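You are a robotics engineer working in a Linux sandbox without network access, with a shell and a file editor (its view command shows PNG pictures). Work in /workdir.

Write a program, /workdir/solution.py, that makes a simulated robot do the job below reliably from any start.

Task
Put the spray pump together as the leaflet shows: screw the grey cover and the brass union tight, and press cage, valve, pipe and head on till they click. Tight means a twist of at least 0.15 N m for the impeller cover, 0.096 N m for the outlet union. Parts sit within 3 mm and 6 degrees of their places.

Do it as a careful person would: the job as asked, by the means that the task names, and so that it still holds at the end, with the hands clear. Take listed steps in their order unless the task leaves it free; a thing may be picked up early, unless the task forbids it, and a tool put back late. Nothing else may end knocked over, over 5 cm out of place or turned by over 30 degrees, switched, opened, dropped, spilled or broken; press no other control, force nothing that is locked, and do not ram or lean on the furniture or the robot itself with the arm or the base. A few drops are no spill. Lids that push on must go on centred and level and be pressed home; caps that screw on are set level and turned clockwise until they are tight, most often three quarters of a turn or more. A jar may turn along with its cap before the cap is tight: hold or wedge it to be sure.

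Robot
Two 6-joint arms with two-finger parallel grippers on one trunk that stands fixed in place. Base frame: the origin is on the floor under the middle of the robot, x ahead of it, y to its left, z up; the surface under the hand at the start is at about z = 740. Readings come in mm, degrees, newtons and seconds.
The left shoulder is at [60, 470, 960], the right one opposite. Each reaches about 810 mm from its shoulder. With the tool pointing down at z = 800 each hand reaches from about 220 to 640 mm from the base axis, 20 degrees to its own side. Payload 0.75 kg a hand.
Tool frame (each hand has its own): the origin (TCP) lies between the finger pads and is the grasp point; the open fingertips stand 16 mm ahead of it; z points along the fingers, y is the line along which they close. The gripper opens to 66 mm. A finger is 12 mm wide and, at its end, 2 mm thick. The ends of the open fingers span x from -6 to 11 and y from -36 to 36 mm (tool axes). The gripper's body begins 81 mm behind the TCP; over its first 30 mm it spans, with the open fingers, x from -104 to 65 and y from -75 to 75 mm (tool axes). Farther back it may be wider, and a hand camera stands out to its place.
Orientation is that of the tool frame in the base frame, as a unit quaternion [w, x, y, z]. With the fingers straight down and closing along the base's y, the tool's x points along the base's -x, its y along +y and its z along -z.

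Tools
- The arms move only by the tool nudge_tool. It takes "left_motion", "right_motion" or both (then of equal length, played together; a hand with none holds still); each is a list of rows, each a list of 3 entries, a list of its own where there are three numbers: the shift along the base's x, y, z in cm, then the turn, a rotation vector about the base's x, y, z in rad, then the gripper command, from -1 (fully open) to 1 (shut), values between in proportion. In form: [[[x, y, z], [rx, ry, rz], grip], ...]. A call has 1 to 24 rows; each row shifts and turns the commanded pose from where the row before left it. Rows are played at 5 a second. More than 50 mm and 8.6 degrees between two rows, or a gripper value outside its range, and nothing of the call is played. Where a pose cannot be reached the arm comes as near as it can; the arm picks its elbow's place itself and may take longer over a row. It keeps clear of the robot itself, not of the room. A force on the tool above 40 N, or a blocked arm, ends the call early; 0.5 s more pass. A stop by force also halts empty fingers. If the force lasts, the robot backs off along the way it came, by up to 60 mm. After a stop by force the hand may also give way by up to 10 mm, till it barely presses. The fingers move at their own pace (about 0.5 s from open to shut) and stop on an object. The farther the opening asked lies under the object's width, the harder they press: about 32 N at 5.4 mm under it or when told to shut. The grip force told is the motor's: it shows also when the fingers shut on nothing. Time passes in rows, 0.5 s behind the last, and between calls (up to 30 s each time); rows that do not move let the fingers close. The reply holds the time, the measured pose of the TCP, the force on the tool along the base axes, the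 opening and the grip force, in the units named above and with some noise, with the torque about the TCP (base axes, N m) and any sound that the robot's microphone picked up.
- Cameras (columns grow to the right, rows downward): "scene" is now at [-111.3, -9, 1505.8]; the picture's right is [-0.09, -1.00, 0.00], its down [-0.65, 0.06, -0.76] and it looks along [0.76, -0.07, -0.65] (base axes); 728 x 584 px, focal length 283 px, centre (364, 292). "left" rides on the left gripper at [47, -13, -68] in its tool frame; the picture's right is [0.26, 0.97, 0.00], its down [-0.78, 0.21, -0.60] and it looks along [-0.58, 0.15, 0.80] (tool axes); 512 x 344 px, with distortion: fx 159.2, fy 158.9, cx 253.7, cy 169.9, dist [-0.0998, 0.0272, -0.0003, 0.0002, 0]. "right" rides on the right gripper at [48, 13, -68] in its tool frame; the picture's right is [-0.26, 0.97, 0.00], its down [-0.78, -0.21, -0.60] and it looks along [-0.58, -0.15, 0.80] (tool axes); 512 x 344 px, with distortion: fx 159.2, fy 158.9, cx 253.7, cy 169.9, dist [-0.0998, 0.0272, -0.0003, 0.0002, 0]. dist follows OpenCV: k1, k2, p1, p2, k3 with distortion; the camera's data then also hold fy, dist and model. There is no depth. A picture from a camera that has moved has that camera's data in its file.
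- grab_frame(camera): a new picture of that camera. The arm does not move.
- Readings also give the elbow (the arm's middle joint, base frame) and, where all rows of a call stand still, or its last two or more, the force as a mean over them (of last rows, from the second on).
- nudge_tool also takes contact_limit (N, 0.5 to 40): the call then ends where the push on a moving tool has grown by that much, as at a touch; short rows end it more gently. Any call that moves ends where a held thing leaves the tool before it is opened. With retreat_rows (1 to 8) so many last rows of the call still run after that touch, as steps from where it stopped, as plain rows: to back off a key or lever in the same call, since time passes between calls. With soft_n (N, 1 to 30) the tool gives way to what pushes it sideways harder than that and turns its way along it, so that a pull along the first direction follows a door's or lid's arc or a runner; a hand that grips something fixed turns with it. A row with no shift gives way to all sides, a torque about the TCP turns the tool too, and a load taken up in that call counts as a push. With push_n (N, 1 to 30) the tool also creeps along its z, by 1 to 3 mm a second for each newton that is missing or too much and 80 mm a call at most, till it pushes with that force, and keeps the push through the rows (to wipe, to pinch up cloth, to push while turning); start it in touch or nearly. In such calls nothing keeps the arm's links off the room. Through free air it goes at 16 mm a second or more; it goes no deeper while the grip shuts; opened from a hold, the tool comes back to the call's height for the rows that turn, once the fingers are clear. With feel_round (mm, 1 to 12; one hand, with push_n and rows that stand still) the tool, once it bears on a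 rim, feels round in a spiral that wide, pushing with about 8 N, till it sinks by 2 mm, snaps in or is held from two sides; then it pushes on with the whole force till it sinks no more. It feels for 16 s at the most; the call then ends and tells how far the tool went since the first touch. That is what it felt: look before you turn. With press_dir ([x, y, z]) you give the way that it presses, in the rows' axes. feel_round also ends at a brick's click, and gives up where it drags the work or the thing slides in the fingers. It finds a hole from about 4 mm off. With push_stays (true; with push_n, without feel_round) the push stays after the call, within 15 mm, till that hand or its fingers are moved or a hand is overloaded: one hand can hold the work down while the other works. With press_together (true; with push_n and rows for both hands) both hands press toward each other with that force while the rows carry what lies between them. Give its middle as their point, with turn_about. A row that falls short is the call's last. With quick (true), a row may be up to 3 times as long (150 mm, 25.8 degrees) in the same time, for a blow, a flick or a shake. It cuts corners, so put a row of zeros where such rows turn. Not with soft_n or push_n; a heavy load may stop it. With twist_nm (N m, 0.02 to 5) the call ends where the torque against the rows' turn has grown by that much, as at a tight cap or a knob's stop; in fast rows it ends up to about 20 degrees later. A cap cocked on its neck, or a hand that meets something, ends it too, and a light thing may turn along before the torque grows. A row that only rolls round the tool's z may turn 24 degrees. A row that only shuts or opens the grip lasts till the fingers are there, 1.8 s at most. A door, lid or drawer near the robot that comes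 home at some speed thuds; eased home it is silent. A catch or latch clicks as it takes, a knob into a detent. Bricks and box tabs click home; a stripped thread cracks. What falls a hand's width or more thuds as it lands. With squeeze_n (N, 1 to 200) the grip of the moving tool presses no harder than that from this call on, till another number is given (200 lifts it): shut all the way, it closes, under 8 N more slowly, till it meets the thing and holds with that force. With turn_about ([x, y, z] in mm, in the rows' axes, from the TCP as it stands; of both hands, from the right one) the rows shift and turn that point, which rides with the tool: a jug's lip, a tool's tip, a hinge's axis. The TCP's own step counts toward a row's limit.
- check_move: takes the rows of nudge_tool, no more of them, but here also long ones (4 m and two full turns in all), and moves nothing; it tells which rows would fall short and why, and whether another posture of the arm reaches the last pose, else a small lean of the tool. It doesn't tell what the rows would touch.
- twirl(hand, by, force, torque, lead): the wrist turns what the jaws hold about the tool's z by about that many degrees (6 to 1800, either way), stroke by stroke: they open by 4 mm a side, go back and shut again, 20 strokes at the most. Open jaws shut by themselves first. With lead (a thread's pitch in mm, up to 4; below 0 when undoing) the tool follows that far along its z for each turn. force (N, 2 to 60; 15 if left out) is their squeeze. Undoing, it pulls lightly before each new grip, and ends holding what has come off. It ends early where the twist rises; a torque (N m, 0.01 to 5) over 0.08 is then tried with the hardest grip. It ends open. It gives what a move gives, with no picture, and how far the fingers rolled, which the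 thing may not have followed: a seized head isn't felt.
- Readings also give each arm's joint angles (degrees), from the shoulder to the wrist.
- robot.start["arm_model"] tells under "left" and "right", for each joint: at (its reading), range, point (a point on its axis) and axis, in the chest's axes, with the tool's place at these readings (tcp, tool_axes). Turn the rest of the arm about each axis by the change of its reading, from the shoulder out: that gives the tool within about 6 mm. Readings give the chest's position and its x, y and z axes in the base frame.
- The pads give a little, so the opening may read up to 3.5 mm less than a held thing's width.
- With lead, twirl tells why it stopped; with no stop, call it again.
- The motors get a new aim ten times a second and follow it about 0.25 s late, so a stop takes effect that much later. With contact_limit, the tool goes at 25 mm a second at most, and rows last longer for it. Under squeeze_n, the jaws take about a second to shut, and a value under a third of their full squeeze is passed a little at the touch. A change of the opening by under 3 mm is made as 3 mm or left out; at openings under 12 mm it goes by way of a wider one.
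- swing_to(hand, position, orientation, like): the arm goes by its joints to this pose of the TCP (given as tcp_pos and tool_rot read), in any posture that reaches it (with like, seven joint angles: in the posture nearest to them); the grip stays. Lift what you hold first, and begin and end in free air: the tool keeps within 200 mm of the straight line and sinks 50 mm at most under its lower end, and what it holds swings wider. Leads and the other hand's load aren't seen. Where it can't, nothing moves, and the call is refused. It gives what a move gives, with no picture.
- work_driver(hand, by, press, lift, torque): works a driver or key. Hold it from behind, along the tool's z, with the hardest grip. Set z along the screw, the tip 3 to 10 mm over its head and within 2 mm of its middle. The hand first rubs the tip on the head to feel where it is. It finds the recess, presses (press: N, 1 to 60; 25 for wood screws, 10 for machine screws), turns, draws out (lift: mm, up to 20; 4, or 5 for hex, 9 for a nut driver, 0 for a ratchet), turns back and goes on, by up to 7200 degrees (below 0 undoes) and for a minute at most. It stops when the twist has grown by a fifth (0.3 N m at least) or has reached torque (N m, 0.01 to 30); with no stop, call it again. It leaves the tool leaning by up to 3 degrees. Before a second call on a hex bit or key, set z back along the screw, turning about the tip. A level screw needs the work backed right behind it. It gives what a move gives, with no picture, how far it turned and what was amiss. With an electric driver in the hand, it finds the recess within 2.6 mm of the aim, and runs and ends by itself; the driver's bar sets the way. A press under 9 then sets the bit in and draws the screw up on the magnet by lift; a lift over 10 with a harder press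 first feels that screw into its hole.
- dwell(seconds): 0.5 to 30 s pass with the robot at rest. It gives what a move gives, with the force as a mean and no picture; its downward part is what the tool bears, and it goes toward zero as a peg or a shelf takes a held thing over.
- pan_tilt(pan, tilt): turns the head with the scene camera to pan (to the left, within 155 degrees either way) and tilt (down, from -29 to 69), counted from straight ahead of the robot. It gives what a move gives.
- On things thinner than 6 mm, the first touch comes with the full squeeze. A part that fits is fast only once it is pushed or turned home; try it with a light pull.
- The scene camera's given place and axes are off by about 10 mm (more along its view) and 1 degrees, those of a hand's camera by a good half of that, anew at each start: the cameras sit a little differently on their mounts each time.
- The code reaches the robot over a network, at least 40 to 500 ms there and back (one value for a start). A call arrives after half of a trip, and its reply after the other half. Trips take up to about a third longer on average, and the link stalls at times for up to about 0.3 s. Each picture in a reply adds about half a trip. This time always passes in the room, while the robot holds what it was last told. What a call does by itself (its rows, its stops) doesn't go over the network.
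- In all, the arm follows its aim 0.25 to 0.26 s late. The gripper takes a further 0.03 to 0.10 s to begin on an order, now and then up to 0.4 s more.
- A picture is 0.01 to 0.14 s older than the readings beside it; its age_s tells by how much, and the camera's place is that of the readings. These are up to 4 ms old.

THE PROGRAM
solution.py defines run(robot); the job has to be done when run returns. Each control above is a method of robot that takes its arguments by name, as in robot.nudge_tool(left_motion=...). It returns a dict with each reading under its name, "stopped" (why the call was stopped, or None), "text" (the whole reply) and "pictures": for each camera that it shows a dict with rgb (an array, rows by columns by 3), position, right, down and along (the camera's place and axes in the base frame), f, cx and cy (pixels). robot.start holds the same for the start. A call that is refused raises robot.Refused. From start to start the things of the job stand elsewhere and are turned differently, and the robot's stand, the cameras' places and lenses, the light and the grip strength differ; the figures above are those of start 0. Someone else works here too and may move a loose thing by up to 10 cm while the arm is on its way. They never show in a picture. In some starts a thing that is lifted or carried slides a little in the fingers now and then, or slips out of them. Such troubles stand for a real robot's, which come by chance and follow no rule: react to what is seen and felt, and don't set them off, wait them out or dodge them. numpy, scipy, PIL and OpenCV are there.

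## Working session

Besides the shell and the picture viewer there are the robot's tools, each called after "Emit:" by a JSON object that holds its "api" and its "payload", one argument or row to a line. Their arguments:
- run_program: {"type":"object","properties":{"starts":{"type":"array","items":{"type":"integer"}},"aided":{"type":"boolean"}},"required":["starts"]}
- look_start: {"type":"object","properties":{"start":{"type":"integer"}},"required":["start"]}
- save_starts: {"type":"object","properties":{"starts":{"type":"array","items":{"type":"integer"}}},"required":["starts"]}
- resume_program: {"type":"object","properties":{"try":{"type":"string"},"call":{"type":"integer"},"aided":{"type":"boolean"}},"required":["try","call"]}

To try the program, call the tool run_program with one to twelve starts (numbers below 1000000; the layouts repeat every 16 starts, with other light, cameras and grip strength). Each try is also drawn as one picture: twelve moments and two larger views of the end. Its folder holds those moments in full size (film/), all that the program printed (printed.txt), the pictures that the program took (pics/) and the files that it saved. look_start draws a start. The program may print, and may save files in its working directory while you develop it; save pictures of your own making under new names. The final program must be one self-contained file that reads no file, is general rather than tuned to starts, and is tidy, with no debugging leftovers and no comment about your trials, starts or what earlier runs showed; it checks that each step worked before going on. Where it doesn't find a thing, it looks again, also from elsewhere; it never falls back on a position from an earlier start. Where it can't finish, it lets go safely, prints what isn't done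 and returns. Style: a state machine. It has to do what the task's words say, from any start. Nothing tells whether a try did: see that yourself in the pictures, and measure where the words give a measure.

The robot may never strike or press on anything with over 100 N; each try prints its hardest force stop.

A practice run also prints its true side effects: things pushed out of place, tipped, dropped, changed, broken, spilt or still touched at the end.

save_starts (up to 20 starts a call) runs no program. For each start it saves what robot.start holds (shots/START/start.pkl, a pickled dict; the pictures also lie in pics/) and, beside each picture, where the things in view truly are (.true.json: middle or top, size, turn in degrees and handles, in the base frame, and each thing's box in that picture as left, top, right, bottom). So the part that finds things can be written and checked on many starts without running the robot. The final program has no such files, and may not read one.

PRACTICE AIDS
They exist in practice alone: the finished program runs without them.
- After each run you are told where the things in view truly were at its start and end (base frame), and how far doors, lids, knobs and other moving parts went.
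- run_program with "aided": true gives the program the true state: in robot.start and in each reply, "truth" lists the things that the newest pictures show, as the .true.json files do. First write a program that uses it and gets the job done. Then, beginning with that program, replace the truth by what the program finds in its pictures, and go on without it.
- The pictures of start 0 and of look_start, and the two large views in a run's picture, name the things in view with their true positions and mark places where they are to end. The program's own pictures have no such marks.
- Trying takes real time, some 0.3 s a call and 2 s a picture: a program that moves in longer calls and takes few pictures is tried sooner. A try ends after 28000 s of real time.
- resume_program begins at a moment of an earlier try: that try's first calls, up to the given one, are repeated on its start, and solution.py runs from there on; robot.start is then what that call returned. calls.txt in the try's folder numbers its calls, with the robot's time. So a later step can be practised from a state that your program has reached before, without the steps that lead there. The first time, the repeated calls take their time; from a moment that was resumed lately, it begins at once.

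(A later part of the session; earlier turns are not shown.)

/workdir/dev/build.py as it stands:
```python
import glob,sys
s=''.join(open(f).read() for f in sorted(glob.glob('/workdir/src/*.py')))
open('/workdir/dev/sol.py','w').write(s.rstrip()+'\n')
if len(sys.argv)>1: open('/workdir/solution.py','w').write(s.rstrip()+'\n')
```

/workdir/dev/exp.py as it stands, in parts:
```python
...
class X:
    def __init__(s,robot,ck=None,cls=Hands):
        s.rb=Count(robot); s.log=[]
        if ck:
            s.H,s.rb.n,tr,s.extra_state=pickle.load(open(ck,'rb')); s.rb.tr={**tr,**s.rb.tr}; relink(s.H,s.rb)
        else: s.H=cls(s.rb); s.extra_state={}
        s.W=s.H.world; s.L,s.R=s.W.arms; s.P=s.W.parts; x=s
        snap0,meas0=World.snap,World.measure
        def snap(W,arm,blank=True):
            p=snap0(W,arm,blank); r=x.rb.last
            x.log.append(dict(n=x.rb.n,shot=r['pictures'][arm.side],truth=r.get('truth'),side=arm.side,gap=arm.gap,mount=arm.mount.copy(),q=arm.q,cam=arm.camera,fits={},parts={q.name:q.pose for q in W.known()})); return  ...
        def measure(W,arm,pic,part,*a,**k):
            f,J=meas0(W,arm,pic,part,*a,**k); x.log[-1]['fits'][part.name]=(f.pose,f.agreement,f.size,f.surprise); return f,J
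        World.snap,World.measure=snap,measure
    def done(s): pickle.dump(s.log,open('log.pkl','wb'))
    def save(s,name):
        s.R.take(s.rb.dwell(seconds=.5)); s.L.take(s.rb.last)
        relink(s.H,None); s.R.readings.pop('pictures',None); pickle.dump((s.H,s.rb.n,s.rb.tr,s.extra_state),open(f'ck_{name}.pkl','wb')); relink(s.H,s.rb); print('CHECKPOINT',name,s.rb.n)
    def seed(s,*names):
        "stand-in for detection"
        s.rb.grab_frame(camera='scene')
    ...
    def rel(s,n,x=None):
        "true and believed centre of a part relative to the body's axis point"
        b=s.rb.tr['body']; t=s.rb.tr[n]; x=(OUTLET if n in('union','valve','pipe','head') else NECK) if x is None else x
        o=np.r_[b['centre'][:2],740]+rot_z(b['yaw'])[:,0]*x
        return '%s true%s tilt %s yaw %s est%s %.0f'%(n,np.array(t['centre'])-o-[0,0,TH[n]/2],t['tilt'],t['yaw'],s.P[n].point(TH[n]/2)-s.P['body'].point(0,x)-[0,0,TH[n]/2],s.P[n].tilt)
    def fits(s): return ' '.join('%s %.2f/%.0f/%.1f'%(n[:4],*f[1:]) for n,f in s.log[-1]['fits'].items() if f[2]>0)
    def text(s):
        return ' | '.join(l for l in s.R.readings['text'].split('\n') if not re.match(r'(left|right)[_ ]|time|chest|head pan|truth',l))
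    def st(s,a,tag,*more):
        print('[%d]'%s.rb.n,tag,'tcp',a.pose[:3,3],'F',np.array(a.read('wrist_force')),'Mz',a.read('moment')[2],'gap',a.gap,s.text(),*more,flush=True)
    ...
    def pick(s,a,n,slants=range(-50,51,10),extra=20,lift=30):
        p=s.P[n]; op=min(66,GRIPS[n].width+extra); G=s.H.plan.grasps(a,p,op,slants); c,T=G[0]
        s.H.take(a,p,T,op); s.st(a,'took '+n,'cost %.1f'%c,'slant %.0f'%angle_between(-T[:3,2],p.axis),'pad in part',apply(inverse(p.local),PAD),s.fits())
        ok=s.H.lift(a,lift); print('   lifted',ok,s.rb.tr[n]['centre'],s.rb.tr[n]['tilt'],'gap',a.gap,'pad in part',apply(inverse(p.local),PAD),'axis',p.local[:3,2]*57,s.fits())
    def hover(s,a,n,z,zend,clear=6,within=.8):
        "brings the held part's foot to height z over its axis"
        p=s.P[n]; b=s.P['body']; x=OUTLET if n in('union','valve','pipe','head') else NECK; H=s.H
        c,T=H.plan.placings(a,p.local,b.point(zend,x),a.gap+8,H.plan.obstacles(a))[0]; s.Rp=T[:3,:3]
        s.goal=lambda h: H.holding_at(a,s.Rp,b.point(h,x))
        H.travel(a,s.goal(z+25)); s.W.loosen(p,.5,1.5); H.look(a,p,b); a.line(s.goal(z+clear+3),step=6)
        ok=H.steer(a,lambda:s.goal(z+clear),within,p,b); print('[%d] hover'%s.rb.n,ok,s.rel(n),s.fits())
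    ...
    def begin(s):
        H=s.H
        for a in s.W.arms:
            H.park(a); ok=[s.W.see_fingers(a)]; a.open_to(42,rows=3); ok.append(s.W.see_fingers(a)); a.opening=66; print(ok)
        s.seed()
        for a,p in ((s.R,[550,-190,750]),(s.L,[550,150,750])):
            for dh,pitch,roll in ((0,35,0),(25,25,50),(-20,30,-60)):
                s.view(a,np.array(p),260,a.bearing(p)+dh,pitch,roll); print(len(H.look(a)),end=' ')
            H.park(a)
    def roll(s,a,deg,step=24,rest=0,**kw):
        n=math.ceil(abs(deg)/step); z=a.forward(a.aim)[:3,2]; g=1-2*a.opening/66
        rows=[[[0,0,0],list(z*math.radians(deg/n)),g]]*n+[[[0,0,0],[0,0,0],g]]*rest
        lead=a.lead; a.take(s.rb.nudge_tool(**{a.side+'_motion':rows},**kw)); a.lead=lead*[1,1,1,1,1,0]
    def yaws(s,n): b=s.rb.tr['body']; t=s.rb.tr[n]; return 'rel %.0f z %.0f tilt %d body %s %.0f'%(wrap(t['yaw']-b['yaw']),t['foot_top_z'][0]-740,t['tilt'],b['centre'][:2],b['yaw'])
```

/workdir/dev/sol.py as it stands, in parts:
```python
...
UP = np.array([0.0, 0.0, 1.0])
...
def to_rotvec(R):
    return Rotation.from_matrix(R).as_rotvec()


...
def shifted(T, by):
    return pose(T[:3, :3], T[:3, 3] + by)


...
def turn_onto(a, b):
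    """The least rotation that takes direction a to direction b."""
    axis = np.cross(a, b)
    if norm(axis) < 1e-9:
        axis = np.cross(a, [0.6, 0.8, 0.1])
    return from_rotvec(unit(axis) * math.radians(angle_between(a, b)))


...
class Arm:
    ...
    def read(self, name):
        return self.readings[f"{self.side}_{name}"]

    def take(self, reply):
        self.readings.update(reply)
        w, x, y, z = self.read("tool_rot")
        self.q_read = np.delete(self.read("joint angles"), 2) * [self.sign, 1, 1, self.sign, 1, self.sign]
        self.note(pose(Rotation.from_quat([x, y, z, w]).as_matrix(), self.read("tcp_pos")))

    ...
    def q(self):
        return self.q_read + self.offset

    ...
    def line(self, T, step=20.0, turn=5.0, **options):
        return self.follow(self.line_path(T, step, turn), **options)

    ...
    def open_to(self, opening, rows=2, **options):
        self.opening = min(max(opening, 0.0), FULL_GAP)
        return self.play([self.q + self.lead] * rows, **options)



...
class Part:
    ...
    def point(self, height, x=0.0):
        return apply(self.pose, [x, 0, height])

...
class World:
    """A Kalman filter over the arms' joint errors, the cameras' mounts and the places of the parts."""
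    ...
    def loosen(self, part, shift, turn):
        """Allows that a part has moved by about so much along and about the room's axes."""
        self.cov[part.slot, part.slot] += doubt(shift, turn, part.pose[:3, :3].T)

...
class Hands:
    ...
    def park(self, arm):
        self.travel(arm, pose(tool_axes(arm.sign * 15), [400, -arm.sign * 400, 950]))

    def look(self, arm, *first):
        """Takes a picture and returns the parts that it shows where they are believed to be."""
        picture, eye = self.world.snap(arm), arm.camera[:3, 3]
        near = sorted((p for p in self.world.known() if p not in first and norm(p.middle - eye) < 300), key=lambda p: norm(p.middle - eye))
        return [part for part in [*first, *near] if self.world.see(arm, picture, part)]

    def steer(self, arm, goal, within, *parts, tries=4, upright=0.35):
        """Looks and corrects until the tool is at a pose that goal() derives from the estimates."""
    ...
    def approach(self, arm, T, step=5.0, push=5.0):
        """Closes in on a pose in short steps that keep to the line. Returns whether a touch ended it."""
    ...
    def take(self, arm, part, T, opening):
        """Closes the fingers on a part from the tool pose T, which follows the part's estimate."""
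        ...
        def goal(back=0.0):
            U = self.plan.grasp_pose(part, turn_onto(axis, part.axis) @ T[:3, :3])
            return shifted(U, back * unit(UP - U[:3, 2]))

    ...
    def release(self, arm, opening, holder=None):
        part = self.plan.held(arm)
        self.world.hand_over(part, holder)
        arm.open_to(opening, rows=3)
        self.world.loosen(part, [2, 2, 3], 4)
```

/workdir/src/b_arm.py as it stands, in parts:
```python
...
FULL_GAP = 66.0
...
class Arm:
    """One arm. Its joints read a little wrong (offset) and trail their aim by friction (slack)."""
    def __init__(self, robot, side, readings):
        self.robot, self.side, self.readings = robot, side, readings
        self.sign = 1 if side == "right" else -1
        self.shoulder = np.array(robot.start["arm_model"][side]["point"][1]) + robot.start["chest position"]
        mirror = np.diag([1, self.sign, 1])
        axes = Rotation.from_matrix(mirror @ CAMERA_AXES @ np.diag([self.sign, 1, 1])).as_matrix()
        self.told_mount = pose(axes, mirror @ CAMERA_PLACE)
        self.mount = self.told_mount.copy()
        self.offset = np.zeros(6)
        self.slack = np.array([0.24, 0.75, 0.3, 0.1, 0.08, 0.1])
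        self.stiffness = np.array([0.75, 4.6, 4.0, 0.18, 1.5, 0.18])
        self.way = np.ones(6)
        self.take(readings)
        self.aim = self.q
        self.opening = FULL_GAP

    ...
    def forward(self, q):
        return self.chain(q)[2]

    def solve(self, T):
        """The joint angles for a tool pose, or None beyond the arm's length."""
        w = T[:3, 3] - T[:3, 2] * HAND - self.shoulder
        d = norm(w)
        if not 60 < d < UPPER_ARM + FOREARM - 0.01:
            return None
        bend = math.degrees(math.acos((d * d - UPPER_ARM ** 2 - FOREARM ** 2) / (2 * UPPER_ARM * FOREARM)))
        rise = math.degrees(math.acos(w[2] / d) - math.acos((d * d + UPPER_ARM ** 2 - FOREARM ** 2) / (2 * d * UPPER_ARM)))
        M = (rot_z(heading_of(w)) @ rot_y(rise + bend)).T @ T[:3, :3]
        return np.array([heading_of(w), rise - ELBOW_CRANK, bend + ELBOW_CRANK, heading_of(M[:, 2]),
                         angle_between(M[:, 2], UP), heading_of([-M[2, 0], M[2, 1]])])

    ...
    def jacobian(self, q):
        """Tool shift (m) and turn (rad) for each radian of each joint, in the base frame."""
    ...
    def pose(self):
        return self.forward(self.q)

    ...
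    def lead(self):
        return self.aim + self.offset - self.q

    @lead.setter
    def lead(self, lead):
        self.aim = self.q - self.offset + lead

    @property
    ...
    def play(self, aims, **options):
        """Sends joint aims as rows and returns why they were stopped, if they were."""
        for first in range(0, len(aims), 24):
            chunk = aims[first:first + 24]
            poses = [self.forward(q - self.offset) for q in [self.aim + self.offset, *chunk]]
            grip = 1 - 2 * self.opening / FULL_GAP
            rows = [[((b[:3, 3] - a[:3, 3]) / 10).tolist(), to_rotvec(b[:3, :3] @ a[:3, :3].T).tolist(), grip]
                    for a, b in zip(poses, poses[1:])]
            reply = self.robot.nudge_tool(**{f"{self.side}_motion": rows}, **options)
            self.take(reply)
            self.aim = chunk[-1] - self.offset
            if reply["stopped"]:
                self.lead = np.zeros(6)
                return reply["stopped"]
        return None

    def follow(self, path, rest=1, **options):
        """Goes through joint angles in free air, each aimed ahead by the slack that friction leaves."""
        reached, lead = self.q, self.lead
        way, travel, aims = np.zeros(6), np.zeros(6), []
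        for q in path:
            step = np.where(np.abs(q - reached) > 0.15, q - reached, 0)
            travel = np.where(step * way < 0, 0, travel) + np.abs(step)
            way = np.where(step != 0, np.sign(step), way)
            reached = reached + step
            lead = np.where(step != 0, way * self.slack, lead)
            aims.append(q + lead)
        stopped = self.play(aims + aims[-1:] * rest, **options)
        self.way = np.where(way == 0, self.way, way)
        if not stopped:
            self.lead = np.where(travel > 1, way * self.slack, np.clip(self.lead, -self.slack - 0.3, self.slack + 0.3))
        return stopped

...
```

Emit:
{"api": "resume_program", "payload": {
  "try": "031_start3",
  "call": 299,
  "aided": true
}}

```text
start 3: the program ran to its end; ended at 424 s after 78 calls; force stops 0; side effects: pu cover is still touched; picture: runs/033_start3/film.png
truly, at the start (base frame, mm): pump body middle [593.0, -45.0, 771.0], turned 16.0 degrees; impeller middle [481.0, 110.0, 774.0], turned -2.0 degrees; seal ring middle [517.0, 186.0, 763.0], turned -90.0 degrees; coarse filter ring middle [592.0, 68.0, 756.0], turned -97.0 degrees; fine filter ring middle [579.0, 202.0, 755.0], turned 101.0 degrees; impeller cover middle [517.0, 269.0, 769.0], turned -90.0 degrees; filter cage middle [596.0, 285.0, 765.0], turned -59.0 degrees; outlet union middle [547.0, -190.0, 762.0], turned 162.0 degrees; check valve middle [498.0, -337.0, 753.0], turned 158.0 degrees; riser pipe middle [597.0, -211.0, 783.0], turned -90.0 degrees; spray head middle [557.0, -314.0, 764.0], turned 59.0 degrees; folded yellow t-shirt middle [570.0, 776.0, 750.0], turned -91.0 degrees; riser board middle [559.0, -249.0, 750.0], turned -90.0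 degrees
truly, at the end (base frame, mm): pump body middle [288.0, -5.0, 771.0], turned -98.0 degrees; impeller middle [291.0, 17.0, 781.0], turned -24.0 degrees; coarse filter ring middle [591.0, 68.0, 756.0], turned -97.0 degrees; fine filter ring middle [578.0, 202.0, 755.0], turned 100.0 degrees; impeller cover middle [291.0, 17.0, 816.0], turned -18.0 degrees; filter cage middle [595.0, 285.0, 765.0], turned -59.0 degrees; outlet union middle [547.0, -190.0, 762.0], turned 162.0 degrees; check valve middle [498.0, -337.0, 753.0], turned 158.0 degrees; riser pipe middle [597.0, -211.0, 783.0], turned -90.0 degrees; spray head middle [557.0, -314.0, 764.0], turned 59.0 degrees; riser board middle [559.0, -249.0, 750.0], turned -90.0 degrees; filter board middle [558.0, 187.0, 752.0], turned -90.0 degrees
[287.3  21.1 837.8] F [ 2.1 -3.8 -1. ] Mz -0.01 gap 16.7  True rel -30 z 60 tilt 0 body [286.0, 0.0] -90
[312] rolled tcp [288.5  21.1 835.1] F [-1.2  4.3 13.7] Mz 0.02 gap 16.7  159.0 rel 7 z 58 tilt 0 body [286.0, -1.0] -90
[327] grip tcp [288.6  21.1 835.5] F [ 1.4 -1.6  0.8] Mz -0.01 gap 16.8  True rel 60 z 59 tilt 0 body [287.0, 0.0] -90
[329] rolled tcp [290.3  20.2 832.9] F [-2.5  3.8 11.2] Mz 0.06 gap 16.8  160.0 rel 107 z 56 tilt 0 body [285.0, -1.0] -97
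[344] grip tcp [290.5  20.2 833.9] F [ 0.7 -2.  -0.4] Mz 0.03 gap 16.8  True rel -83 z 58 tilt 1 body [286.0, -1.0] -96
CHECKPOINT nearly 345
[347] r tcp [292.3  17.8 833.7] F [-3.9  8.5 16.4] Mz 0.03 gap 16.8  -146.0 rel -93 z 58 tilt 0 body [287.0, -4.0] -97
[349] r tcp [292.3  17.8 833.4] F [-2.2  5.7 16.7] Mz 0.09 gap 16.8  -134.0 rel -105 z 57 tilt 0 body [287.0, -4.0] -97
[351] r tcp [291.9  17.8 833.4] F [-5.2  7.6 15.3] Mz 0.1 gap 17.0  -122.0 rel -117 z 57 tilt 0 body [287.0, -4.0] -97
[353] r tcp [291.8  18.  833.1] F [-2.7  4.4 17. ] Mz 0.08 gap 17.2  -110.0 rel -130 z 57 tilt 0 body [287.0, -4.0] -97
[355] r tcp [291.8  18.1 832.9] F [-3.8  6.1 18.4] Mz 0.09 gap 17.2  -99.0 rel -141 z 57 tilt 0 body [287.0, -4.0] -98
[357] r tcp [291.6  18.4 832.6] F [-3.5  4.7 16.5] Mz 0.11 gap 17.2  -87.0 rel -153 z 57 tilt 0 body [287.0, -4.0] -98
[359] r tcp [291.6  18.4 832.5] F [-3.5  5.2 16.2] Mz 0.07 gap 17.2  -75.0 rel -166 z 57 tilt 0 body [288.0, -4.0] -98
[361] r tcp [291.6  18.6 832.3] F [-2.9  6.4 16.1] Mz 0.05 gap 17.2  -62.0 rel -179 z 57 tilt 0 body [288.0, -4.0] -98
[363] r tcp [291.8  18.7 832.2] F [-3.9  5.8 16.9] Mz 0.09 gap 17.0  -51.0 rel 169 z 57 tilt 0 body [288.0, -4.0] -98
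[365] r tcp [292.   18.7 831.9] F [-4.2  5.5 17.2] Mz 0.11 gap 16.8  -39.0 rel 156 z 57 tilt 0 body [288.0, -4.0] -98
[367] r tcp [292.3  18.7 831.7] F [-4.   7.5 15.1] Mz 0.02 gap 16.7  -27.0 rel 142 z 57 tilt 0 body [288.0, -4.0] -98
[369] r tcp [292.7  18.7 831.6] F [-4.1  6.9 17.4] Mz 0.08 gap 16.7  -15.0 rel 129 z 57 tilt 0 body [288.0, -4.0] -97
[371] r tcp [292.6  18.6 831.2] F [-2.7  7.2 15.7] Mz 0.07 gap 16.7  -3.0 rel 117 z 56 tilt 0 body [288.0, -5.0] -98
[373] r tcp [292.9  18.5 831. ] F [-2.5  6.3 16.1] Mz 0.1 gap 16.7  9.0 rel 105 z 56 tilt 0 body [288.0, -5.0] -98
[375] r tcp [293.3  18.1 830.9] F [-2.8  7.1 17.8] Mz 0.06 gap 16.7  21.0 rel 92 z 56 tilt 0 body [288.0, -5.0] -98
[377] r tcp [293.5  18.1 830.4] F [-3.8  7.8 19. ] Mz 0.06 gap 16.8  33.0 rel 80 z 56 tilt 0 body [288.0, -5.0] -98
```

```bash
cd /workdir; head -8 runs/033_start3/printed.txt | cut -c1-250
```

```text
[310] grip tcp [287.3  21.1 837.8] F [ 2.1 -3.8 -1. ] Mz -0.01 gap 16.7  True rel -30 z 60 tilt 0 body [286.0, 0.0] -90
[312] rolled tcp [288.5  21.1 835.1] F [-1.2  4.3 13.7] Mz 0.02 gap 16.7  159.0 rel 7 z 58 tilt 0 body [286.0, -1.0] -90
[327] grip tcp [288.6  21.1 835.5] F [ 1.4 -1.6  0.8] Mz -0.01 gap 16.8  True rel 60 z 59 tilt 0 body [287.0, 0.0] -90
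[329] rolled tcp [290.3  20.2 832.9] F [-2.5  3.8 11.2] Mz 0.06 gap 16.8  160.0 rel 107 z 56 tilt 0 body [285.0, -1.0] -97
[344] grip tcp [290.5  20.2 833.9] F [ 0.7 -2.  -0.4] Mz 0.03 gap 16.8  True rel -83 z 58 tilt 1 body [286.0, -1.0] -96
CHECKPOINT nearly 345
[347] r tcp [292.3  17.8 833.7] F [-3.9  8.5 16.4] Mz 0.03 gap 16.8  -146.0 rel -93 z 58 tilt 0 body [287.0, -4.0] -97
[349] r tcp [292.3  17.8 833.4] F [-2.2  5.7 16.7] Mz 0.09 gap 16.8  -134.0 rel -105 z 57 tilt 0 body [287.0, -4.0] -97
```

```bash
cd /workdir; cat > solution.py <<'E'
import sys; sys.path.insert(0,'/workdir/dev')
from exp import *
def run(robot):
    x=X(robot,'/workdir/runs/033_start3/ck_nearly.pkl'); R,L,H,P=x.R,x.L,x.H,x.P; p=P['cover']; b=P['body']
    try:
        x.roll(L,280,16,push_n=12); print([l for l in x.rb.last['text'].split('\n') if not l.startswith(('right','truth'))]); x.W.snap(L); x.st(L,'rolled',L.q[5].round(),x.yaws('cover'))
        L.take(x.rb.dwell(seconds=1)); x.W.snap(L); x.st(L,'dwell',x.yaws('cover'))
        L.open_to(30); x.W.snap(L); x.st(L,'open',x.yaws('cover'))
        x.roll(L,-250,rest=1); x.W.snap(L); x.st(L,'back',x.yaws('cover'))
        L.open_to(0); x.W.snap(L); x.st(L,'shut',x.yaws('cover'))
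        for k in range(22):
            x.roll(L,10,4,rest=2,push_n=15); x.W.snap(L); print(L.q[5].round(),L.read('moment')[2],x.yaws('cover')[:14],x.rb.tr['body']['yaw'],x.text(),end='; ')
            if abs(L.read('moment')[2])>.8: break
    finally: x.done()
E
```

```text
(no output)
```

Emit:
{"api": "resume_program", "payload": {
  "try": "033_start3",
  "call": 46,
  "aided": true
}}

```text
start 3: the program ran to its end; ended at 111 s after 54 calls; force stops 0; side effects: pu body is still touched; picture: runs/034_start3/film.png
truly, at the start (base frame, mm): pump body middle [593.0, -45.0, 771.0], turned 16.0 degrees; impeller middle [481.0, 110.0, 774.0], turned -2.0 degrees; seal ring middle [517.0, 186.0, 763.0], turned -90.0 degrees; coarse filter ring middle [592.0, 68.0, 756.0], turned -97.0 degrees; fine filter ring middle [579.0, 202.0, 755.0], turned 101.0 degrees; impeller cover middle [517.0, 269.0, 769.0], turned -90.0 degrees; filter cage middle [596.0, 285.0, 765.0], turned -59.0 degrees; outlet union middle [547.0, -190.0, 762.0], turned 162.0 degrees; check valve middle [498.0, -337.0, 753.0], turned 158.0 degrees; riser pipe middle [597.0, -211.0, 783.0], turned -90.0 degrees; spray head middle [557.0, -314.0, 764.0], turned 59.0 degrees; folded yellow t-shirt middle [570.0, 776.0, 750.0], turned -91.0 degrees; riser board middle [559.0, -249.0, 750.0], turned -90.0 degrees
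truly, at the end (base frame, mm): pump body middle [301.0, 8.0, 772.0], turned -40.0 degrees; impeller middle [481.0, 110.0, 774.0], turned -2.0 degrees; seal ring middle [517.0, 186.0, 763.0], turned -90.0 degrees; coarse filter ring middle [592.0, 68.0, 756.0], turned -97.0 degrees; fine filter ring middle [579.0, 202.0, 755.0], turned 101.0 degrees; impeller cover middle [517.0, 269.0, 769.0], turned -90.0 degrees; filter cage middle [596.0, 285.0, 765.0], turned -59.0 degrees; outlet union middle [547.0, -190.0, 762.0], turned 162.0 degrees; check valve middle [498.0, -337.0, 753.0], turned 158.0 degrees; riser pipe middle [597.0, -211.0, 783.0], turned -90.0 degrees; spray head middle [557.0, -314.0, 764.0], turned 59.0 degrees; filter board middle [559.0, 186.0, 752.0], turned -90.0 degrees; riser board middle [559.0, -249.0, 750.0], turned -90.0 degrees; folded yellow t-shirt middle [570.0, 776.0, 750.0], turned -91.0 degrees
['time: 66.8', 'left_tcp_pos: [398.2, 400.8, 918.2]', 'left_tool_rot: [0.017, 0.999, -0.036, -0.008]', 'left_wrist_force: [0.7, 0.0, 2.3]', 'left_moment: [-0.04, 0.06, 0.05]', 'left_finger_gap: 0.0', 'left_grip_force: 25.6', 'left_joint angles: [10.3, 4.0, 0.0, 113.1, 2.4, 63.5, -174.9]', 'left_elbow: [139.0, 456.0, 1255.1]', 'left hand out of reach, approached as far as the arm can: row 12 (row 12: joint 6 at its end (1 is at the shoulder); short by 0.0 mm and 16.0 degrees)', "left joints allow a turn about the tool's z of: [0.0, -350.0]", 'chest position: [-0.2, 0.1, 959.9]', 'chest axes: [[1.0, 0.0, 0.0001], [0.0, 1.0, 0.0], [-0.0001, 0.0, 1.0]]', 'head pan, tilt: [-2.3, 38.5]']
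[347] rolled tcp [404.2 397.8 919.4] F [0.7 0.  2.3] Mz 0.05 gap 0.0  175.0 rel -50 z 9 tilt 0 body [301.0, 8.0] -40
[349] dwell tcp [403.9 397.9 919.1] F [0.9 0.  0.8] Mz 0.04 gap 0.0  rel -50 z 9 tilt 0 body [301.0, 8.0] -40
[351] open tcp [403.8 397.9 918.9] F [ 0.7 -0.7  1.2] Mz 0.07 gap 29.9  rel -50 z 9 tilt 0 body [301.0, 8.0] -40
[353] back tcp [400.8 400.9 912.5] F [-1.5  0.4 -1.3] Mz -0.03 gap 29.9  rel -50 z 9 tilt 0 body [301.0, 8.0] -40
[355] shut tcp [401.1 400.6 912.7] F [-0.2  0.8 -0.6] Mz -0.02 gap 0.0  rel -50 z 9 tilt 0 body [301.0, 8.0] -40
-65.0 0.01 rel -50 z 9 ti -40.0 ; -56.0 0.05 rel -50 z 9 ti -40.0 ; -46.0 0.01 rel -50 z 9 ti -40.0 ; -36.0 -0.02 rel -50 z 9 ti -40.0 ; -27.0 0.06 rel -50 z 9 ti -40.0 ; -17.0 0.02 rel -50 z 9 ti -40.0 ; -8.0 0.1 rel -50 z 9 ti -40.0 ; 2.0 0.06 rel -50 z 9 ti -40.0 ; 10.0 0.12 rel -50 z 9 ti -40.0 ; 20.0 0.14 rel -50 z 9 ti -40.0 ; 30.0 0.17 rel -50 z 9 ti -40.0 ; 39.0 0.15 rel -50 z 9 ti -40.0 ; 49.0 0.16 rel -50 z 9 ti -40.0 ; 58.0 0.2 rel -50 z 9 ti -40.0 ; 68.0 0.03 rel -50 z 9 ti -40.0 ; 78.0 0.1 rel -50 z 9 ti -40.0 ; 88.0 0.1 rel -50 z 9 ti -40.0 ; 98.0 0.11 rel -50 z 9 ti -40.0 ; 108.0 0.12 rel -50 z 9 ti -40.0 ; 117.0 0.07 rel -50 z 9 ti -40.0 ; 127.0 0.08 rel -50 z 9 ti -40.0 ; 136.0 0.07 rel -50 z 9 ti -40.0 ;
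```

```bash
cd /workdir; sed -n '1,2p;45,47p' runs/033_start3/calls.txt; wc -l runs/033_start3/calls.txt runs/031_start3/calls.txt
```

```text
1 3.2 s nudge_tool
2 3.2 s grab_frame
45 62.6 s nudge_tool
46 63.8 s nudge_tool
47 65.0 s nudge_tool
  377 runs/033_start3/calls.txt
  299 runs/031_start3/calls.txt
  676 total
```

Emit:
{"api": "resume_program", "payload": {
  "try": "033_start3",
  "call": 345,
  "aided": true
}}

```text
start 3: the program ran to its end; ended at 447 s after 54 calls; force stops 0; side effects: pu cover is still touched; pu seal does not stay where it was left; pu body does not stay where it was left; picture: runs/035_start3/film.png
truly, at the start (base frame, mm): pump body middle [593.0, -45.0, 771.0], turned 16.0 degrees; impeller middle [481.0, 110.0, 774.0], turned -2.0 degrees; seal ring middle [517.0, 186.0, 763.0], turned -90.0 degrees; coarse filter ring middle [592.0, 68.0, 756.0], turned -97.0 degrees; fine filter ring middle [579.0, 202.0, 755.0], turned 101.0 degrees; impeller cover middle [517.0, 269.0, 769.0], turned -90.0 degrees; filter cage middle [596.0, 285.0, 765.0], turned -59.0 degrees; outlet union middle [547.0, -190.0, 762.0], turned 162.0 degrees; check valve middle [498.0, -337.0, 753.0], turned 158.0 degrees; riser pipe middle [597.0, -211.0, 783.0], turned -90.0 degrees; spray head middle [557.0, -314.0, 764.0], turned 59.0 degrees; folded yellow t-shirt middle [570.0, 776.0, 750.0], turned -91.0 degrees; riser board middle [559.0, -249.0, 750.0], turned -90.0 degrees
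truly, at the end (base frame, mm): pump body middle [247.0, -9.0, 775.0], turned -127.0 degrees; coarse filter ring middle [591.0, 68.0, 756.0], turned -97.0 degrees; fine filter ring middle [578.0, 202.0, 755.0], turned 100.0 degrees; impeller cover middle [260.0, 11.0, 819.0], turned -20.0 degrees; filter cage middle [595.0, 285.0, 765.0], turned -59.0 degrees; outlet union middle [547.0, -190.0, 762.0], turned 162.0 degrees; check valve middle [498.0, -337.0, 753.0], turned 158.0 degrees; riser pipe middle [597.0, -211.0, 783.0], turned -90.0 degrees; spray head middle [557.0, -314.0, 764.0], turned 59.0 degrees; riser board middle [559.0, -249.0, 750.0], turned -90.0 degrees; filter board middle [558.0, 187.0, 752.0], turned -90.0 degrees
['time: 401.1', 'left_tcp_pos: [294.5, 24.4, 830.1]', 'left_tool_rot: [0.003, 1.0, -0.026, -0.006]', 'left_wrist_force: [-4.1, 7.4, 13.3]', 'left_moment: [0.24, 0.17, 0.07]', 'left_finger_gap: 16.7', 'left_grip_force: 32.5', 'left_joint angles: [61.9, 38.3, 0.0, 77.1, 0.8, 64.6, -121.5]', 'left_elbow: [169.0, 264.9, 1158.1]', "left joints allow a turn about the tool's z of: [50.0, -290.0]", 'chest position: [-0.3, 0.2, 959.9]', 'chest axes: [[1.0, 0.0, 0.0002], [0.0, 1.0, -0.0001], [-0.0002, 0.0001, 1.0]]', 'head pan, tilt: [-2.3, 38.5]']
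[347] rolled tcp [294.2  17.5 830.6] F [-4.1  7.4 13.3] Mz 0.07 gap 16.7  122.0 rel 2 z 56 tilt 0 body [285.0, -4.0] -105
[349] dwell tcp [294.3  17.5 830.7] F [-4.1  8.1 13.3] Mz 0.07 gap 16.7  rel 2 z 56 tilt 0 body [285.0, -4.0] -105
[351] open tcp [294.5  17.5 830.6] F [ 0.1 -0.4 -0.2] Mz 0.01 gap 29.8  rel 2 z 56 tilt 0 body [285.0, -4.0] -105
[353] back tcp [304.3  22.7 825.1] F [2.2 2.8 5.8] Mz -0.1 gap 29.8  rel 134 z 57 tilt 0 body [283.0, -11.0] -103
[355] shut tcp [300.8  20.7 824.5] F [1.5 2.4 2.7] Mz -0.02 gap 0.0  rel 129 z 57 tilt 0 body [284.0, -20.0] -106
-118.0 -0.12 rel 117 z 56 t -106.0 ; -109.0 0.02 rel 107 z 56 t -106.0 ; -100.0 0.12 rel 100 z 56 t -106.0 ; -90.0 0.16 rel 98 z 56 ti -106.0 ; -81.0 0.17 rel 97 z 56 ti -106.0 ; -72.0 0.18 rel 98 z 56 ti -106.0 ; -63.0 0.22 rel 96 z 56 ti -106.0 ; -54.0 0.17 rel 95 z 57 ti -106.0 ; -45.0 0.18 rel 96 z 57 ti -108.0 ; -36.0 0.21 rel 95 z 57 ti -111.0 ; -27.0 0.25 rel 96 z 57 ti -113.0 ; -18.0 0.21 rel 97 z 57 ti -115.0 ; -9.0 0.15 rel 99 z 57 ti -116.0 ; 0.0 0.15 rel 101 z 57 t -119.0 ; 9.0 0.19 rel 102 z 57 t -122.0 ; 18.0 0.14 rel 108 z 56 t -117.0 ; 27.0 0.21 rel 108 z 56 t -117.0 ; 36.0 0.39 rel 108 z 56 t -117.0 ; 45.0 0.39 rel 108 z 56 t -118.0 ; 53.0 0.4 rel 108 z 57 t -119.0 ; 62.0 0.42 rel 106 z 57 t -122.0 ; 71.0 0.33 rel 107 z 57 t -127.0 ;
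```

```bash
cd /workdir
python3 - <<'E'
p='/workdir/src/b_arm.py'; s=open(p).read()
s=s.replace("        self.aim = self.q\n","        self.command, self.droop = self.q_read, np.zeros(6)\n")
s=s.replace('''        return self.aim + self.offset - self.q

    @lead.setter
    def lead(self, lead):
        self.aim = self.q - self.offset + lead
''','''        return self.command - self.droop - self.q_read

    @lead.setter
    def lead(self, lead):
        self.droop = self.command - self.q_read - lead
''')
a=s.index("            chunk = aims[first"); b=s.index("        return None\n\n    def follow")
s=s[:a]+'''            commands = [self.command] + [q - self.offset + self.droop for q in aims[first:first + 24]]
            poses = [self.forward(q) for q in commands]
            grip = 1 - 2 * self.opening / FULL_GAP
            rows = [[((b[:3, 3] - a[:3, 3]) / 10).tolist(), to_rotvec(b[:3, :3] @ a[:3, :3].T).tolist(), grip]
                    for a, b in zip(poses, poses[1:])]
            reply = self.robot.nudge_tool(**{f"{self.side}_motion": rows}, **options)
            self.take(reply)
            self.command = commands[-1]
            if reply["stopped"] or "out of reach" in reply["text"]:
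                self.relax()
                return reply["stopped"] or "out of reach"
'''+s[b:]
s=s.replace('''    def follow(self''','''    def relax(self):
        """Makes the measured pose the commanded one, so that the command is known again."""
        self.command, self.droop = self.q_read, np.zeros(6)
        T = self.forward(self.command)
        x, y, z, w = Rotation.from_matrix(T[:3, :3]).as_quat()
        self.take(self.robot.swing_to(hand=self.side, position=T[:3, 3].tolist(), orientation=[w, x, y, z],
                                      like=self.read("joint angles")))

    def follow(self''')
s+='''
    def roll(self, by, step=22.0, rest=1, **options):
        rows = math.ceil(abs(by) / step)
        return self.play([self.q + self.lead + [0, 0, 0, 0, 0, by * min(1, (k + 1) / rows)] for k in range(rows + rest)], **options)

    def press(self, force, at, rows=3):
        """Aims the joints so far ahead that a point which rides with the tool bears down with this force."""
        push = -force * UP
        torques = self.jacobian(self.q).T @ np.r_[push, np.cross(at - self.pose[:3, 3], push) / 1000]
        lead = torques / self.stiffness + np.clip(torques / self.stiffness / 0.2, -1, 1) * self.slack
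        self.way = np.where(np.abs(lead) > 0.2, np.sign(lead), self.way)
        return self.play([self.q + self.lead + (lead - self.lead) * min(1, (k + 1) / rows) for k in range(rows + 1)])
'''
open(p,'w').write(s)
p='/workdir/dev/exp.py'; s=open(p).read()
s=s[:s.index("    def roll(s")]+s[s.index("    def yaws"):]
s=s.replace("        else: s.H=cls(s.rb); s.extra_state={}\n","""            for a in s.H.world.arms:
                if not hasattr(a,'command'): a.relax()
        else: s.H=cls(s.rb); s.extra_state={}
""").replace("            H.park(a); ok=","            a.relax(); H.park(a); ok=")
open(p,'w').write(s)
E
python3 dev/build.py
cat > solution.py <<'E'
import sys; sys.path.insert(0,'/workdir/dev')
from exp import *
def run(robot):
    x=X(robot,'/workdir/runs/031_start3/ck_cover.pkl'); R,L,H,P=x.R,x.L,x.H,x.P; p=P['cover']; b=P['body']
    def s(tag): x.W.snap(L); x.st(L,tag,L.q[5].round(),x.yaws('cover'))
    try:
        H.release(L,32,b)
        for k in range(4):
            L.roll(-160-L.q[5]); s('back'); Rr=L.pose[:3,:3]; Rr=turn_onto(Rr[:,2],-UP)@Rr
            ok=H.steer(L,lambda:pose(Rr,p.point(22)+[0,0,16]),1,p,b); L.open_to(0,rows=2,squeeze_n=200)
            st=L.roll(320,16,twist_nm=.09); s('rolled')
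            if st: break
            L.open_to(32); x.W.loosen(b,[2,2,0],[0,0,2]); x.W.loosen(p,[0,0,2],0)
        x.save('nearly')
        L.press(18,p.middle); s('pressed')
        for k in range(14):
            L.roll(2,2,rest=2); x.W.snap(L); print(L.q[5].round(1),L.read('moment')[2],x.yaws('cover')[:8],x.rb.tr['body']['yaw'],x.text(),end='; ')
            if abs(L.read('moment')[2])>.9: break
        s('end')
    finally: x.done()
E
```

```text
(no output)
```

Emit:
{"api": "resume_program", "payload": {
  "try": "031_start3",
  "call": 299,
  "aided": true
}}

```text
start 3: the program ran to its end; ended at 418 s after 74 calls; force stops 0; side effects: pu cover is still touched; picture: runs/036_start3/film.png
truly, at the start (base frame, mm): pump body middle [593.0, -45.0, 771.0], turned 16.0 degrees; impeller middle [481.0, 110.0, 774.0], turned -2.0 degrees; seal ring middle [517.0, 186.0, 763.0], turned -90.0 degrees; coarse filter ring middle [592.0, 68.0, 756.0], turned -97.0 degrees; fine filter ring middle [579.0, 202.0, 755.0], turned 101.0 degrees; impeller cover middle [517.0, 269.0, 769.0], turned -90.0 degrees; filter cage middle [596.0, 285.0, 765.0], turned -59.0 degrees; outlet union middle [547.0, -190.0, 762.0], turned 162.0 degrees; check valve middle [498.0, -337.0, 753.0], turned 158.0 degrees; riser pipe middle [597.0, -211.0, 783.0], turned -90.0 degrees; spray head middle [557.0, -314.0, 764.0], turned 59.0 degrees; folded yellow t-shirt middle [570.0, 776.0, 750.0], turned -91.0 degrees; riser board middle [559.0, -249.0, 750.0], turned -90.0 degrees
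truly, at the end (base frame, mm): pump body middle [271.0, 33.0, 771.0], turned 145.0 degrees; impeller middle [289.0, 20.0, 781.0], turned -141.0 degrees; coarse filter ring middle [591.0, 68.0, 756.0], turned -97.0 degrees; fine filter ring middle [578.0, 202.0, 755.0], turned 100.0 degrees; impeller cover middle [289.0, 20.0, 815.0], turned 109.0 degrees; filter cage middle [595.0, 285.0, 765.0], turned -59.0 degrees; outlet union middle [547.0, -190.0, 762.0], turned 162.0 degrees; check valve middle [498.0, -337.0, 753.0], turned 158.0 degrees; riser pipe middle [597.0, -211.0, 783.0], turned -90.0 degrees; spray head middle [557.0, -314.0, 764.0], turned 59.0 degrees; riser board middle [559.0, -249.0, 750.0], turned -90.0 degrees; filter board middle [558.0, 187.0, 752.0], turned -90.0 degrees
[304] back tcp [287.8  22.2 833.8] F [-0.1  1.5  1. ] Mz -0.05 gap 31.8  -160.0 rel -30 z 60 tilt 0 body [286.0, 0.0] -90
[315] rolled tcp [289.   22.5 838.6] F [ 3.2 -5.  -0.2] Mz 0.05 gap 16.7  160.0 rel 40 z 59 tilt 1 body [277.0, 4.0] -121
[318] back tcp [288.5  23.6 839.3] F [ 0.2 -0.5 -1.2] Mz -0.04 gap 31.6  -160.0 rel 39 z 58 tilt 0 body [278.0, 4.0] -120
[329] rolled tcp [291.8  24.2 836.6] F [ 1.8 -1.6  0.4] Mz 0.04 gap 16.8  161.0 rel 153 z 57 tilt 1 body [268.0, 29.0] 166
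[332] back tcp [292.1  24.3 837.1] F [-0.1 -0.9 -2.4] Mz -0.05 gap 31.8  -160.0 rel 153 z 57 tilt 0 body [268.0, 29.0] 166
[341] rolled tcp [292.1  22.4 836.5] F [ 1.7 -1.1  4.9] Mz 0.01 gap 16.3  51.0 rel -35 z 56 tilt 0 body [271.0, 33.0] 145
CHECKPOINT nearly 342
[344] pressed tcp [292.6  22.9 835.1] F [ 1.5 -4.4 28.4] Mz 0.01 gap 16.5  51.0 rel -35 z 55 tilt 0 body [271.0, 33.0] 145
52.1 0.11 rel -35  145.0 ; 54.3 0.14 rel -35  145.0 ; 55.7 0.18 rel -35  145.0 ; 58.1 0.24 rel -35  145.0 ; 59.6 0.27 rel -35  145.0 ; 61.4 0.3 rel -35  145.0 ; 64.5 0.05 rel -36  145.0 ; 66.1 0.16 rel -36  145.0 ; 67.9 0.19 rel -36  145.0 ; 69.9 0.28 rel -36  145.0 ; 71.9 0.24 rel -36  145.0 ; 73.9 0.2 rel -36  145.0 ; 76.3 0.18 rel -36  145.0 ; 77.5 0.24 rel -36  145.0 ; [373] end tcp [295.5  24.3 832.9] F [-0.5  0.1 24.4] Mz 0.24 gap 16.2  77.0 rel -36 z 55 tilt 0 body [271.0, 33.0] 145
```

```bash
cd /workdir; cat > solution.py <<'E'
import sys; sys.path.insert(0,'/workdir/dev')
from exp import *
def run(robot):
    x=X(robot,'/workdir/runs/036_start3/ck_nearly.pkl'); R,L,H,P=x.R,x.L,x.H,x.P; p=P['cover']; b=P['body']
    def s(tag): x.W.snap(L); x.st(L,tag,L.q[5].round(),x.yaws('cover'))
    try:
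        L.open_to(66); Rr=L.pose[:3,:3]; Rr=turn_onto(Rr[:,2],-UP)@Rr; T=pose(Rr,[289.5,21,740+59+16]); H.approach(L,T); L.open_to(0); s('rim')
        L.press(22,T[:3,3]); s('pressed')
        for k in range(30):
            L.roll(2,2,rest=2); x.W.snap(L); print(L.q[5].round(1),L.read('moment')[2],x.yaws('cover')[:8],x.rb.tr['body']['yaw'],x.text(),end='; ')
        s('end')
    finally: x.done()
E
```

```text
(no output)
```

Emit:
{"api": "resume_program", "payload": {
  "try": "036_start3",
  "call": 342,
  "aided": true
}}

```text
start 3: the program ran to its end; ended at 459 s after 80 calls; force stops 1, the hardest at 40 N; side effects: pu body is still touched; pu seal is still touched; pu cover is still touched; picture: runs/037_start3/film.png
truly, at the start (base frame, mm): pump body middle [593.0, -45.0, 771.0], turned 16.0 degrees; impeller middle [481.0, 110.0, 774.0], turned -2.0 degrees; seal ring middle [517.0, 186.0, 763.0], turned -90.0 degrees; coarse filter ring middle [592.0, 68.0, 756.0], turned -97.0 degrees; fine filter ring middle [579.0, 202.0, 755.0], turned 101.0 degrees; impeller cover middle [517.0, 269.0, 769.0], turned -90.0 degrees; filter cage middle [596.0, 285.0, 765.0], turned -59.0 degrees; outlet union middle [547.0, -190.0, 762.0], turned 162.0 degrees; check valve middle [498.0, -337.0, 753.0], turned 158.0 degrees; riser pipe middle [597.0, -211.0, 783.0], turned -90.0 degrees; spray head middle [557.0, -314.0, 764.0], turned 59.0 degrees; folded yellow t-shirt middle [570.0, 776.0, 750.0], turned -91.0 degrees; riser board middle [559.0, -249.0, 750.0], turned -90.0 degrees
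truly, at the end (base frame, mm): pump body middle [298.0, 54.0, 772.0], turned 96.0 degrees; impeller middle [301.0, 31.0, 781.0], turned 172.0 degrees; coarse filter ring middle [591.0, 68.0, 756.0], turned -97.0 degrees; fine filter ring middle [578.0, 202.0, 755.0], turned 100.0 degrees; impeller cover middle [300.0, 32.0, 816.0], turned 61.0 degrees; filter cage middle [595.0, 285.0, 765.0], turned -59.0 degrees; outlet union middle [547.0, -190.0, 762.0], turned 162.0 degrees; check valve middle [498.0, -337.0, 753.0], turned 158.0 degrees; riser pipe middle [597.0, -211.0, 783.0], turned -90.0 degrees; spray head middle [557.0, -314.0, 764.0], turned 59.0 degrees; filter board middle [558.0, 187.0, 752.0], turned -90.0 degrees; riser board middle [559.0, -249.0, 750.0], turned -90.0 degrees
[358] rim tcp [289.4  23.3 807.4] F [-1.2  4.7  4.4] Mz -0.01 gap 50.8  50.0 rel -35 z 55 tilt 0 body [268.0, 34.0] 145
[360] pressed tcp [290.   23.6 807. ] F [ 2.  -6.3 35.4] Mz -0.05 gap 50.8  50.0 rel -35 z 55 tilt 0 body [268.0, 34.0] 145
50.5 0.93 rel -35  145.0 ; 52.8 0.87 rel -34  144.0 ; 54.4 0.88 rel -34  144.0 ; 56.4 0.89 rel -34  142.0 ; 59.1 0.61 rel -35  140.0 ; 61.1 0.7 rel -34  138.0 ; 62.7 0.69 rel -35  137.0 ; 64.8 0.67 rel -35  135.0 ; 67.0 0.75 rel -35  133.0 ; 68.5 0.86 rel -35  132.0 ; 70.9 0.75 rel -35  130.0 ; 72.9 0.72 rel -35  128.0 ; 73.8 0.02 rel -34  127.0 stops so far: 1, the hardest at 40 N; 75.0 0.29 rel -35  126.0 stops so far: 1, the hardest at 40 N; 76.9 0.35 rel -35  125.0 stops so far: 1, the hardest at 40 N; 79.4 0.07 rel -35  122.0 stops so far: 1, the hardest at 40 N; 80.7 0.37 rel -35  121.0 stops so far: 1, the hardest at 40 N; 83.0 0.22 rel -35  119.0 stops so far: 1, the hardest at 40 N; 85.1 0.26 rel -35  117.0 stops so far: 1, the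 hardest at 40 N; 87.1 0.23 rel -35  115.0 stops so far: 1, the hardest at 40 N; 89.1 0.3 rel -35  113.0 stops so far: 1, the hardest at 40 N; 91.3 0.27 rel -35  111.0 stops so far: 1, the hardest at 40 N; 93.0 0.31 rel -35  109.0 stops so far: 1, the hardest at 40 N; 95.1 0.32 rel -35  107.0 stops so far: 1, the hardest at 40 N; 97.1 0.36 rel -35  106.0 stops so far: 1, the hardest at 40 N; 98.6 0.48 rel -35  104.0 stops so far: 1, the hardest at 40 N; 100.9 0.26 rel -35  102.0 stops so far: 1, the hardest at 40 N; 102.9 0.26 rel -35  100.0 stops so far: 1, the hardest at 40 N; 104.9 0.44 rel -35  98.0 stops so far: 1, the hardest at 40 N; 107.3 0.32 rel -35  96.0 stops so far: 1, the hardest at 40 N; [422] end tcp [306.5  32.7 807.1] F [2.3 2.8 5.7] Mz 0.32 gap 50.2 stops so far: 1, the hardest at 40 N 107.0 rel -35 z 55 tilt 0 body [298.0, 54.0] 96
```

```bash
cd /workdir
python3 - <<'E'
p='/workdir/dev/exp.py'; s=open(p).read()
s=s.replace("        World.snap,World.measure=snap,measure\n","""        World.snap,World.measure=snap,measure
        play0=Arm.play; s.trace=[]
        def play(a,aims,**k):
            e=dict(side=a.side,who=sys._getframe(1).f_code.co_name+'<'+sys._getframe(2).f_code.co_name,c0=a.command.copy(),q0=a.q_read.copy(),droop=a.droop.copy(),t0=a.readings['time'],cmds=[q-a.offset+a.droop for q in aims],p0=a.pose)
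            r=play0(a,aims,**k); e.update(n=x.rb.n,q1=a.q_read.copy(),t1=a.readings['time'],p1=a.pose,F=np.array(a.read('wrist_force')),stop=r,goal=sys._getframe(1).f_locals.get('T')); x.trace.append(e); return r
        Arm.play=play
""").replace("pickle.dump(s.log,open('log.pkl','wb'))","pickle.dump(s.log,open('log.pkl','wb')); pickle.dump(s.trace,open('trace.pkl','wb'))")
open(p,'w').write(s)
E
cat > solution.py <<'E'
import sys; sys.path.insert(0,'/workdir/dev')
from exp import *
def run(robot):
    x=X(robot,'/workdir/runs/031_start3/ck_cover.pkl'); R,L,H,P=x.R,x.L,x.H,x.P; p=P['cover']; b=P['body']
    def s(tag): x.W.snap(L); x.st(L,tag,L.q[5].round(),x.yaws('cover'))
    try:
        H.release(L,32,b)
        for k in range(4):
            L.roll(-160-L.q[5]); Rr=L.pose[:3,:3]; Rr=turn_onto(Rr[:,2],-UP)@Rr
            ok=H.steer(L,lambda:pose(Rr,p.point(22)+[0,0,16]),1,p,b); L.open_to(0,rows=2,squeeze_n=200); L.press(10,p.middle)
            st=L.roll(320,16,twist_nm=.15); s('rolled')
            if st: break
            L.press(0,p.middle); L.open_to(32); x.W.loosen(b,[2,2,0],[0,0,2]); x.W.loosen(p,[0,0,2],0)
        L.press(15,p.middle); L.roll(12,2); s('tight'); L.press(0,p.middle); L.open_to(32); L.line(shifted(L.pose,[0,0,40]),step=8); H.look(L,b,p); print(x.rel('cover')); x.save('tight')
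        for n,z0,z1 in (('blue ring',95,67),('white ring',95,80),('cage',95,70)):
            x.pick(L,n); x.hover(L,n,z0,z1,clear=4); x.save(n[:4]+'hover')
            t=H.approach(L,x.goal(z1-3),step=4); H.look(L,P[n],b); x.st(L,'on',t,x.rel(n),x.fits()); x.save(n[:4]+'on')
            if n=='cage':
                for f in (5,10,15,20,25): L.press(f,P[n].middle); H.look(L,P[n],b); x.st(L,'press %d'%f,x.rel(n))
                L.press(0,P[n].middle)
            H.release(L,min(66,L.gap+10),b); L.line(shifted(L.pose,[0,0,40]),step=6); H.look(L,P[n]); print(x.rel(n),x.fits())
        H.park(L); x.save('cage')
    finally: x.done()
E
```

```text
(no output)
```

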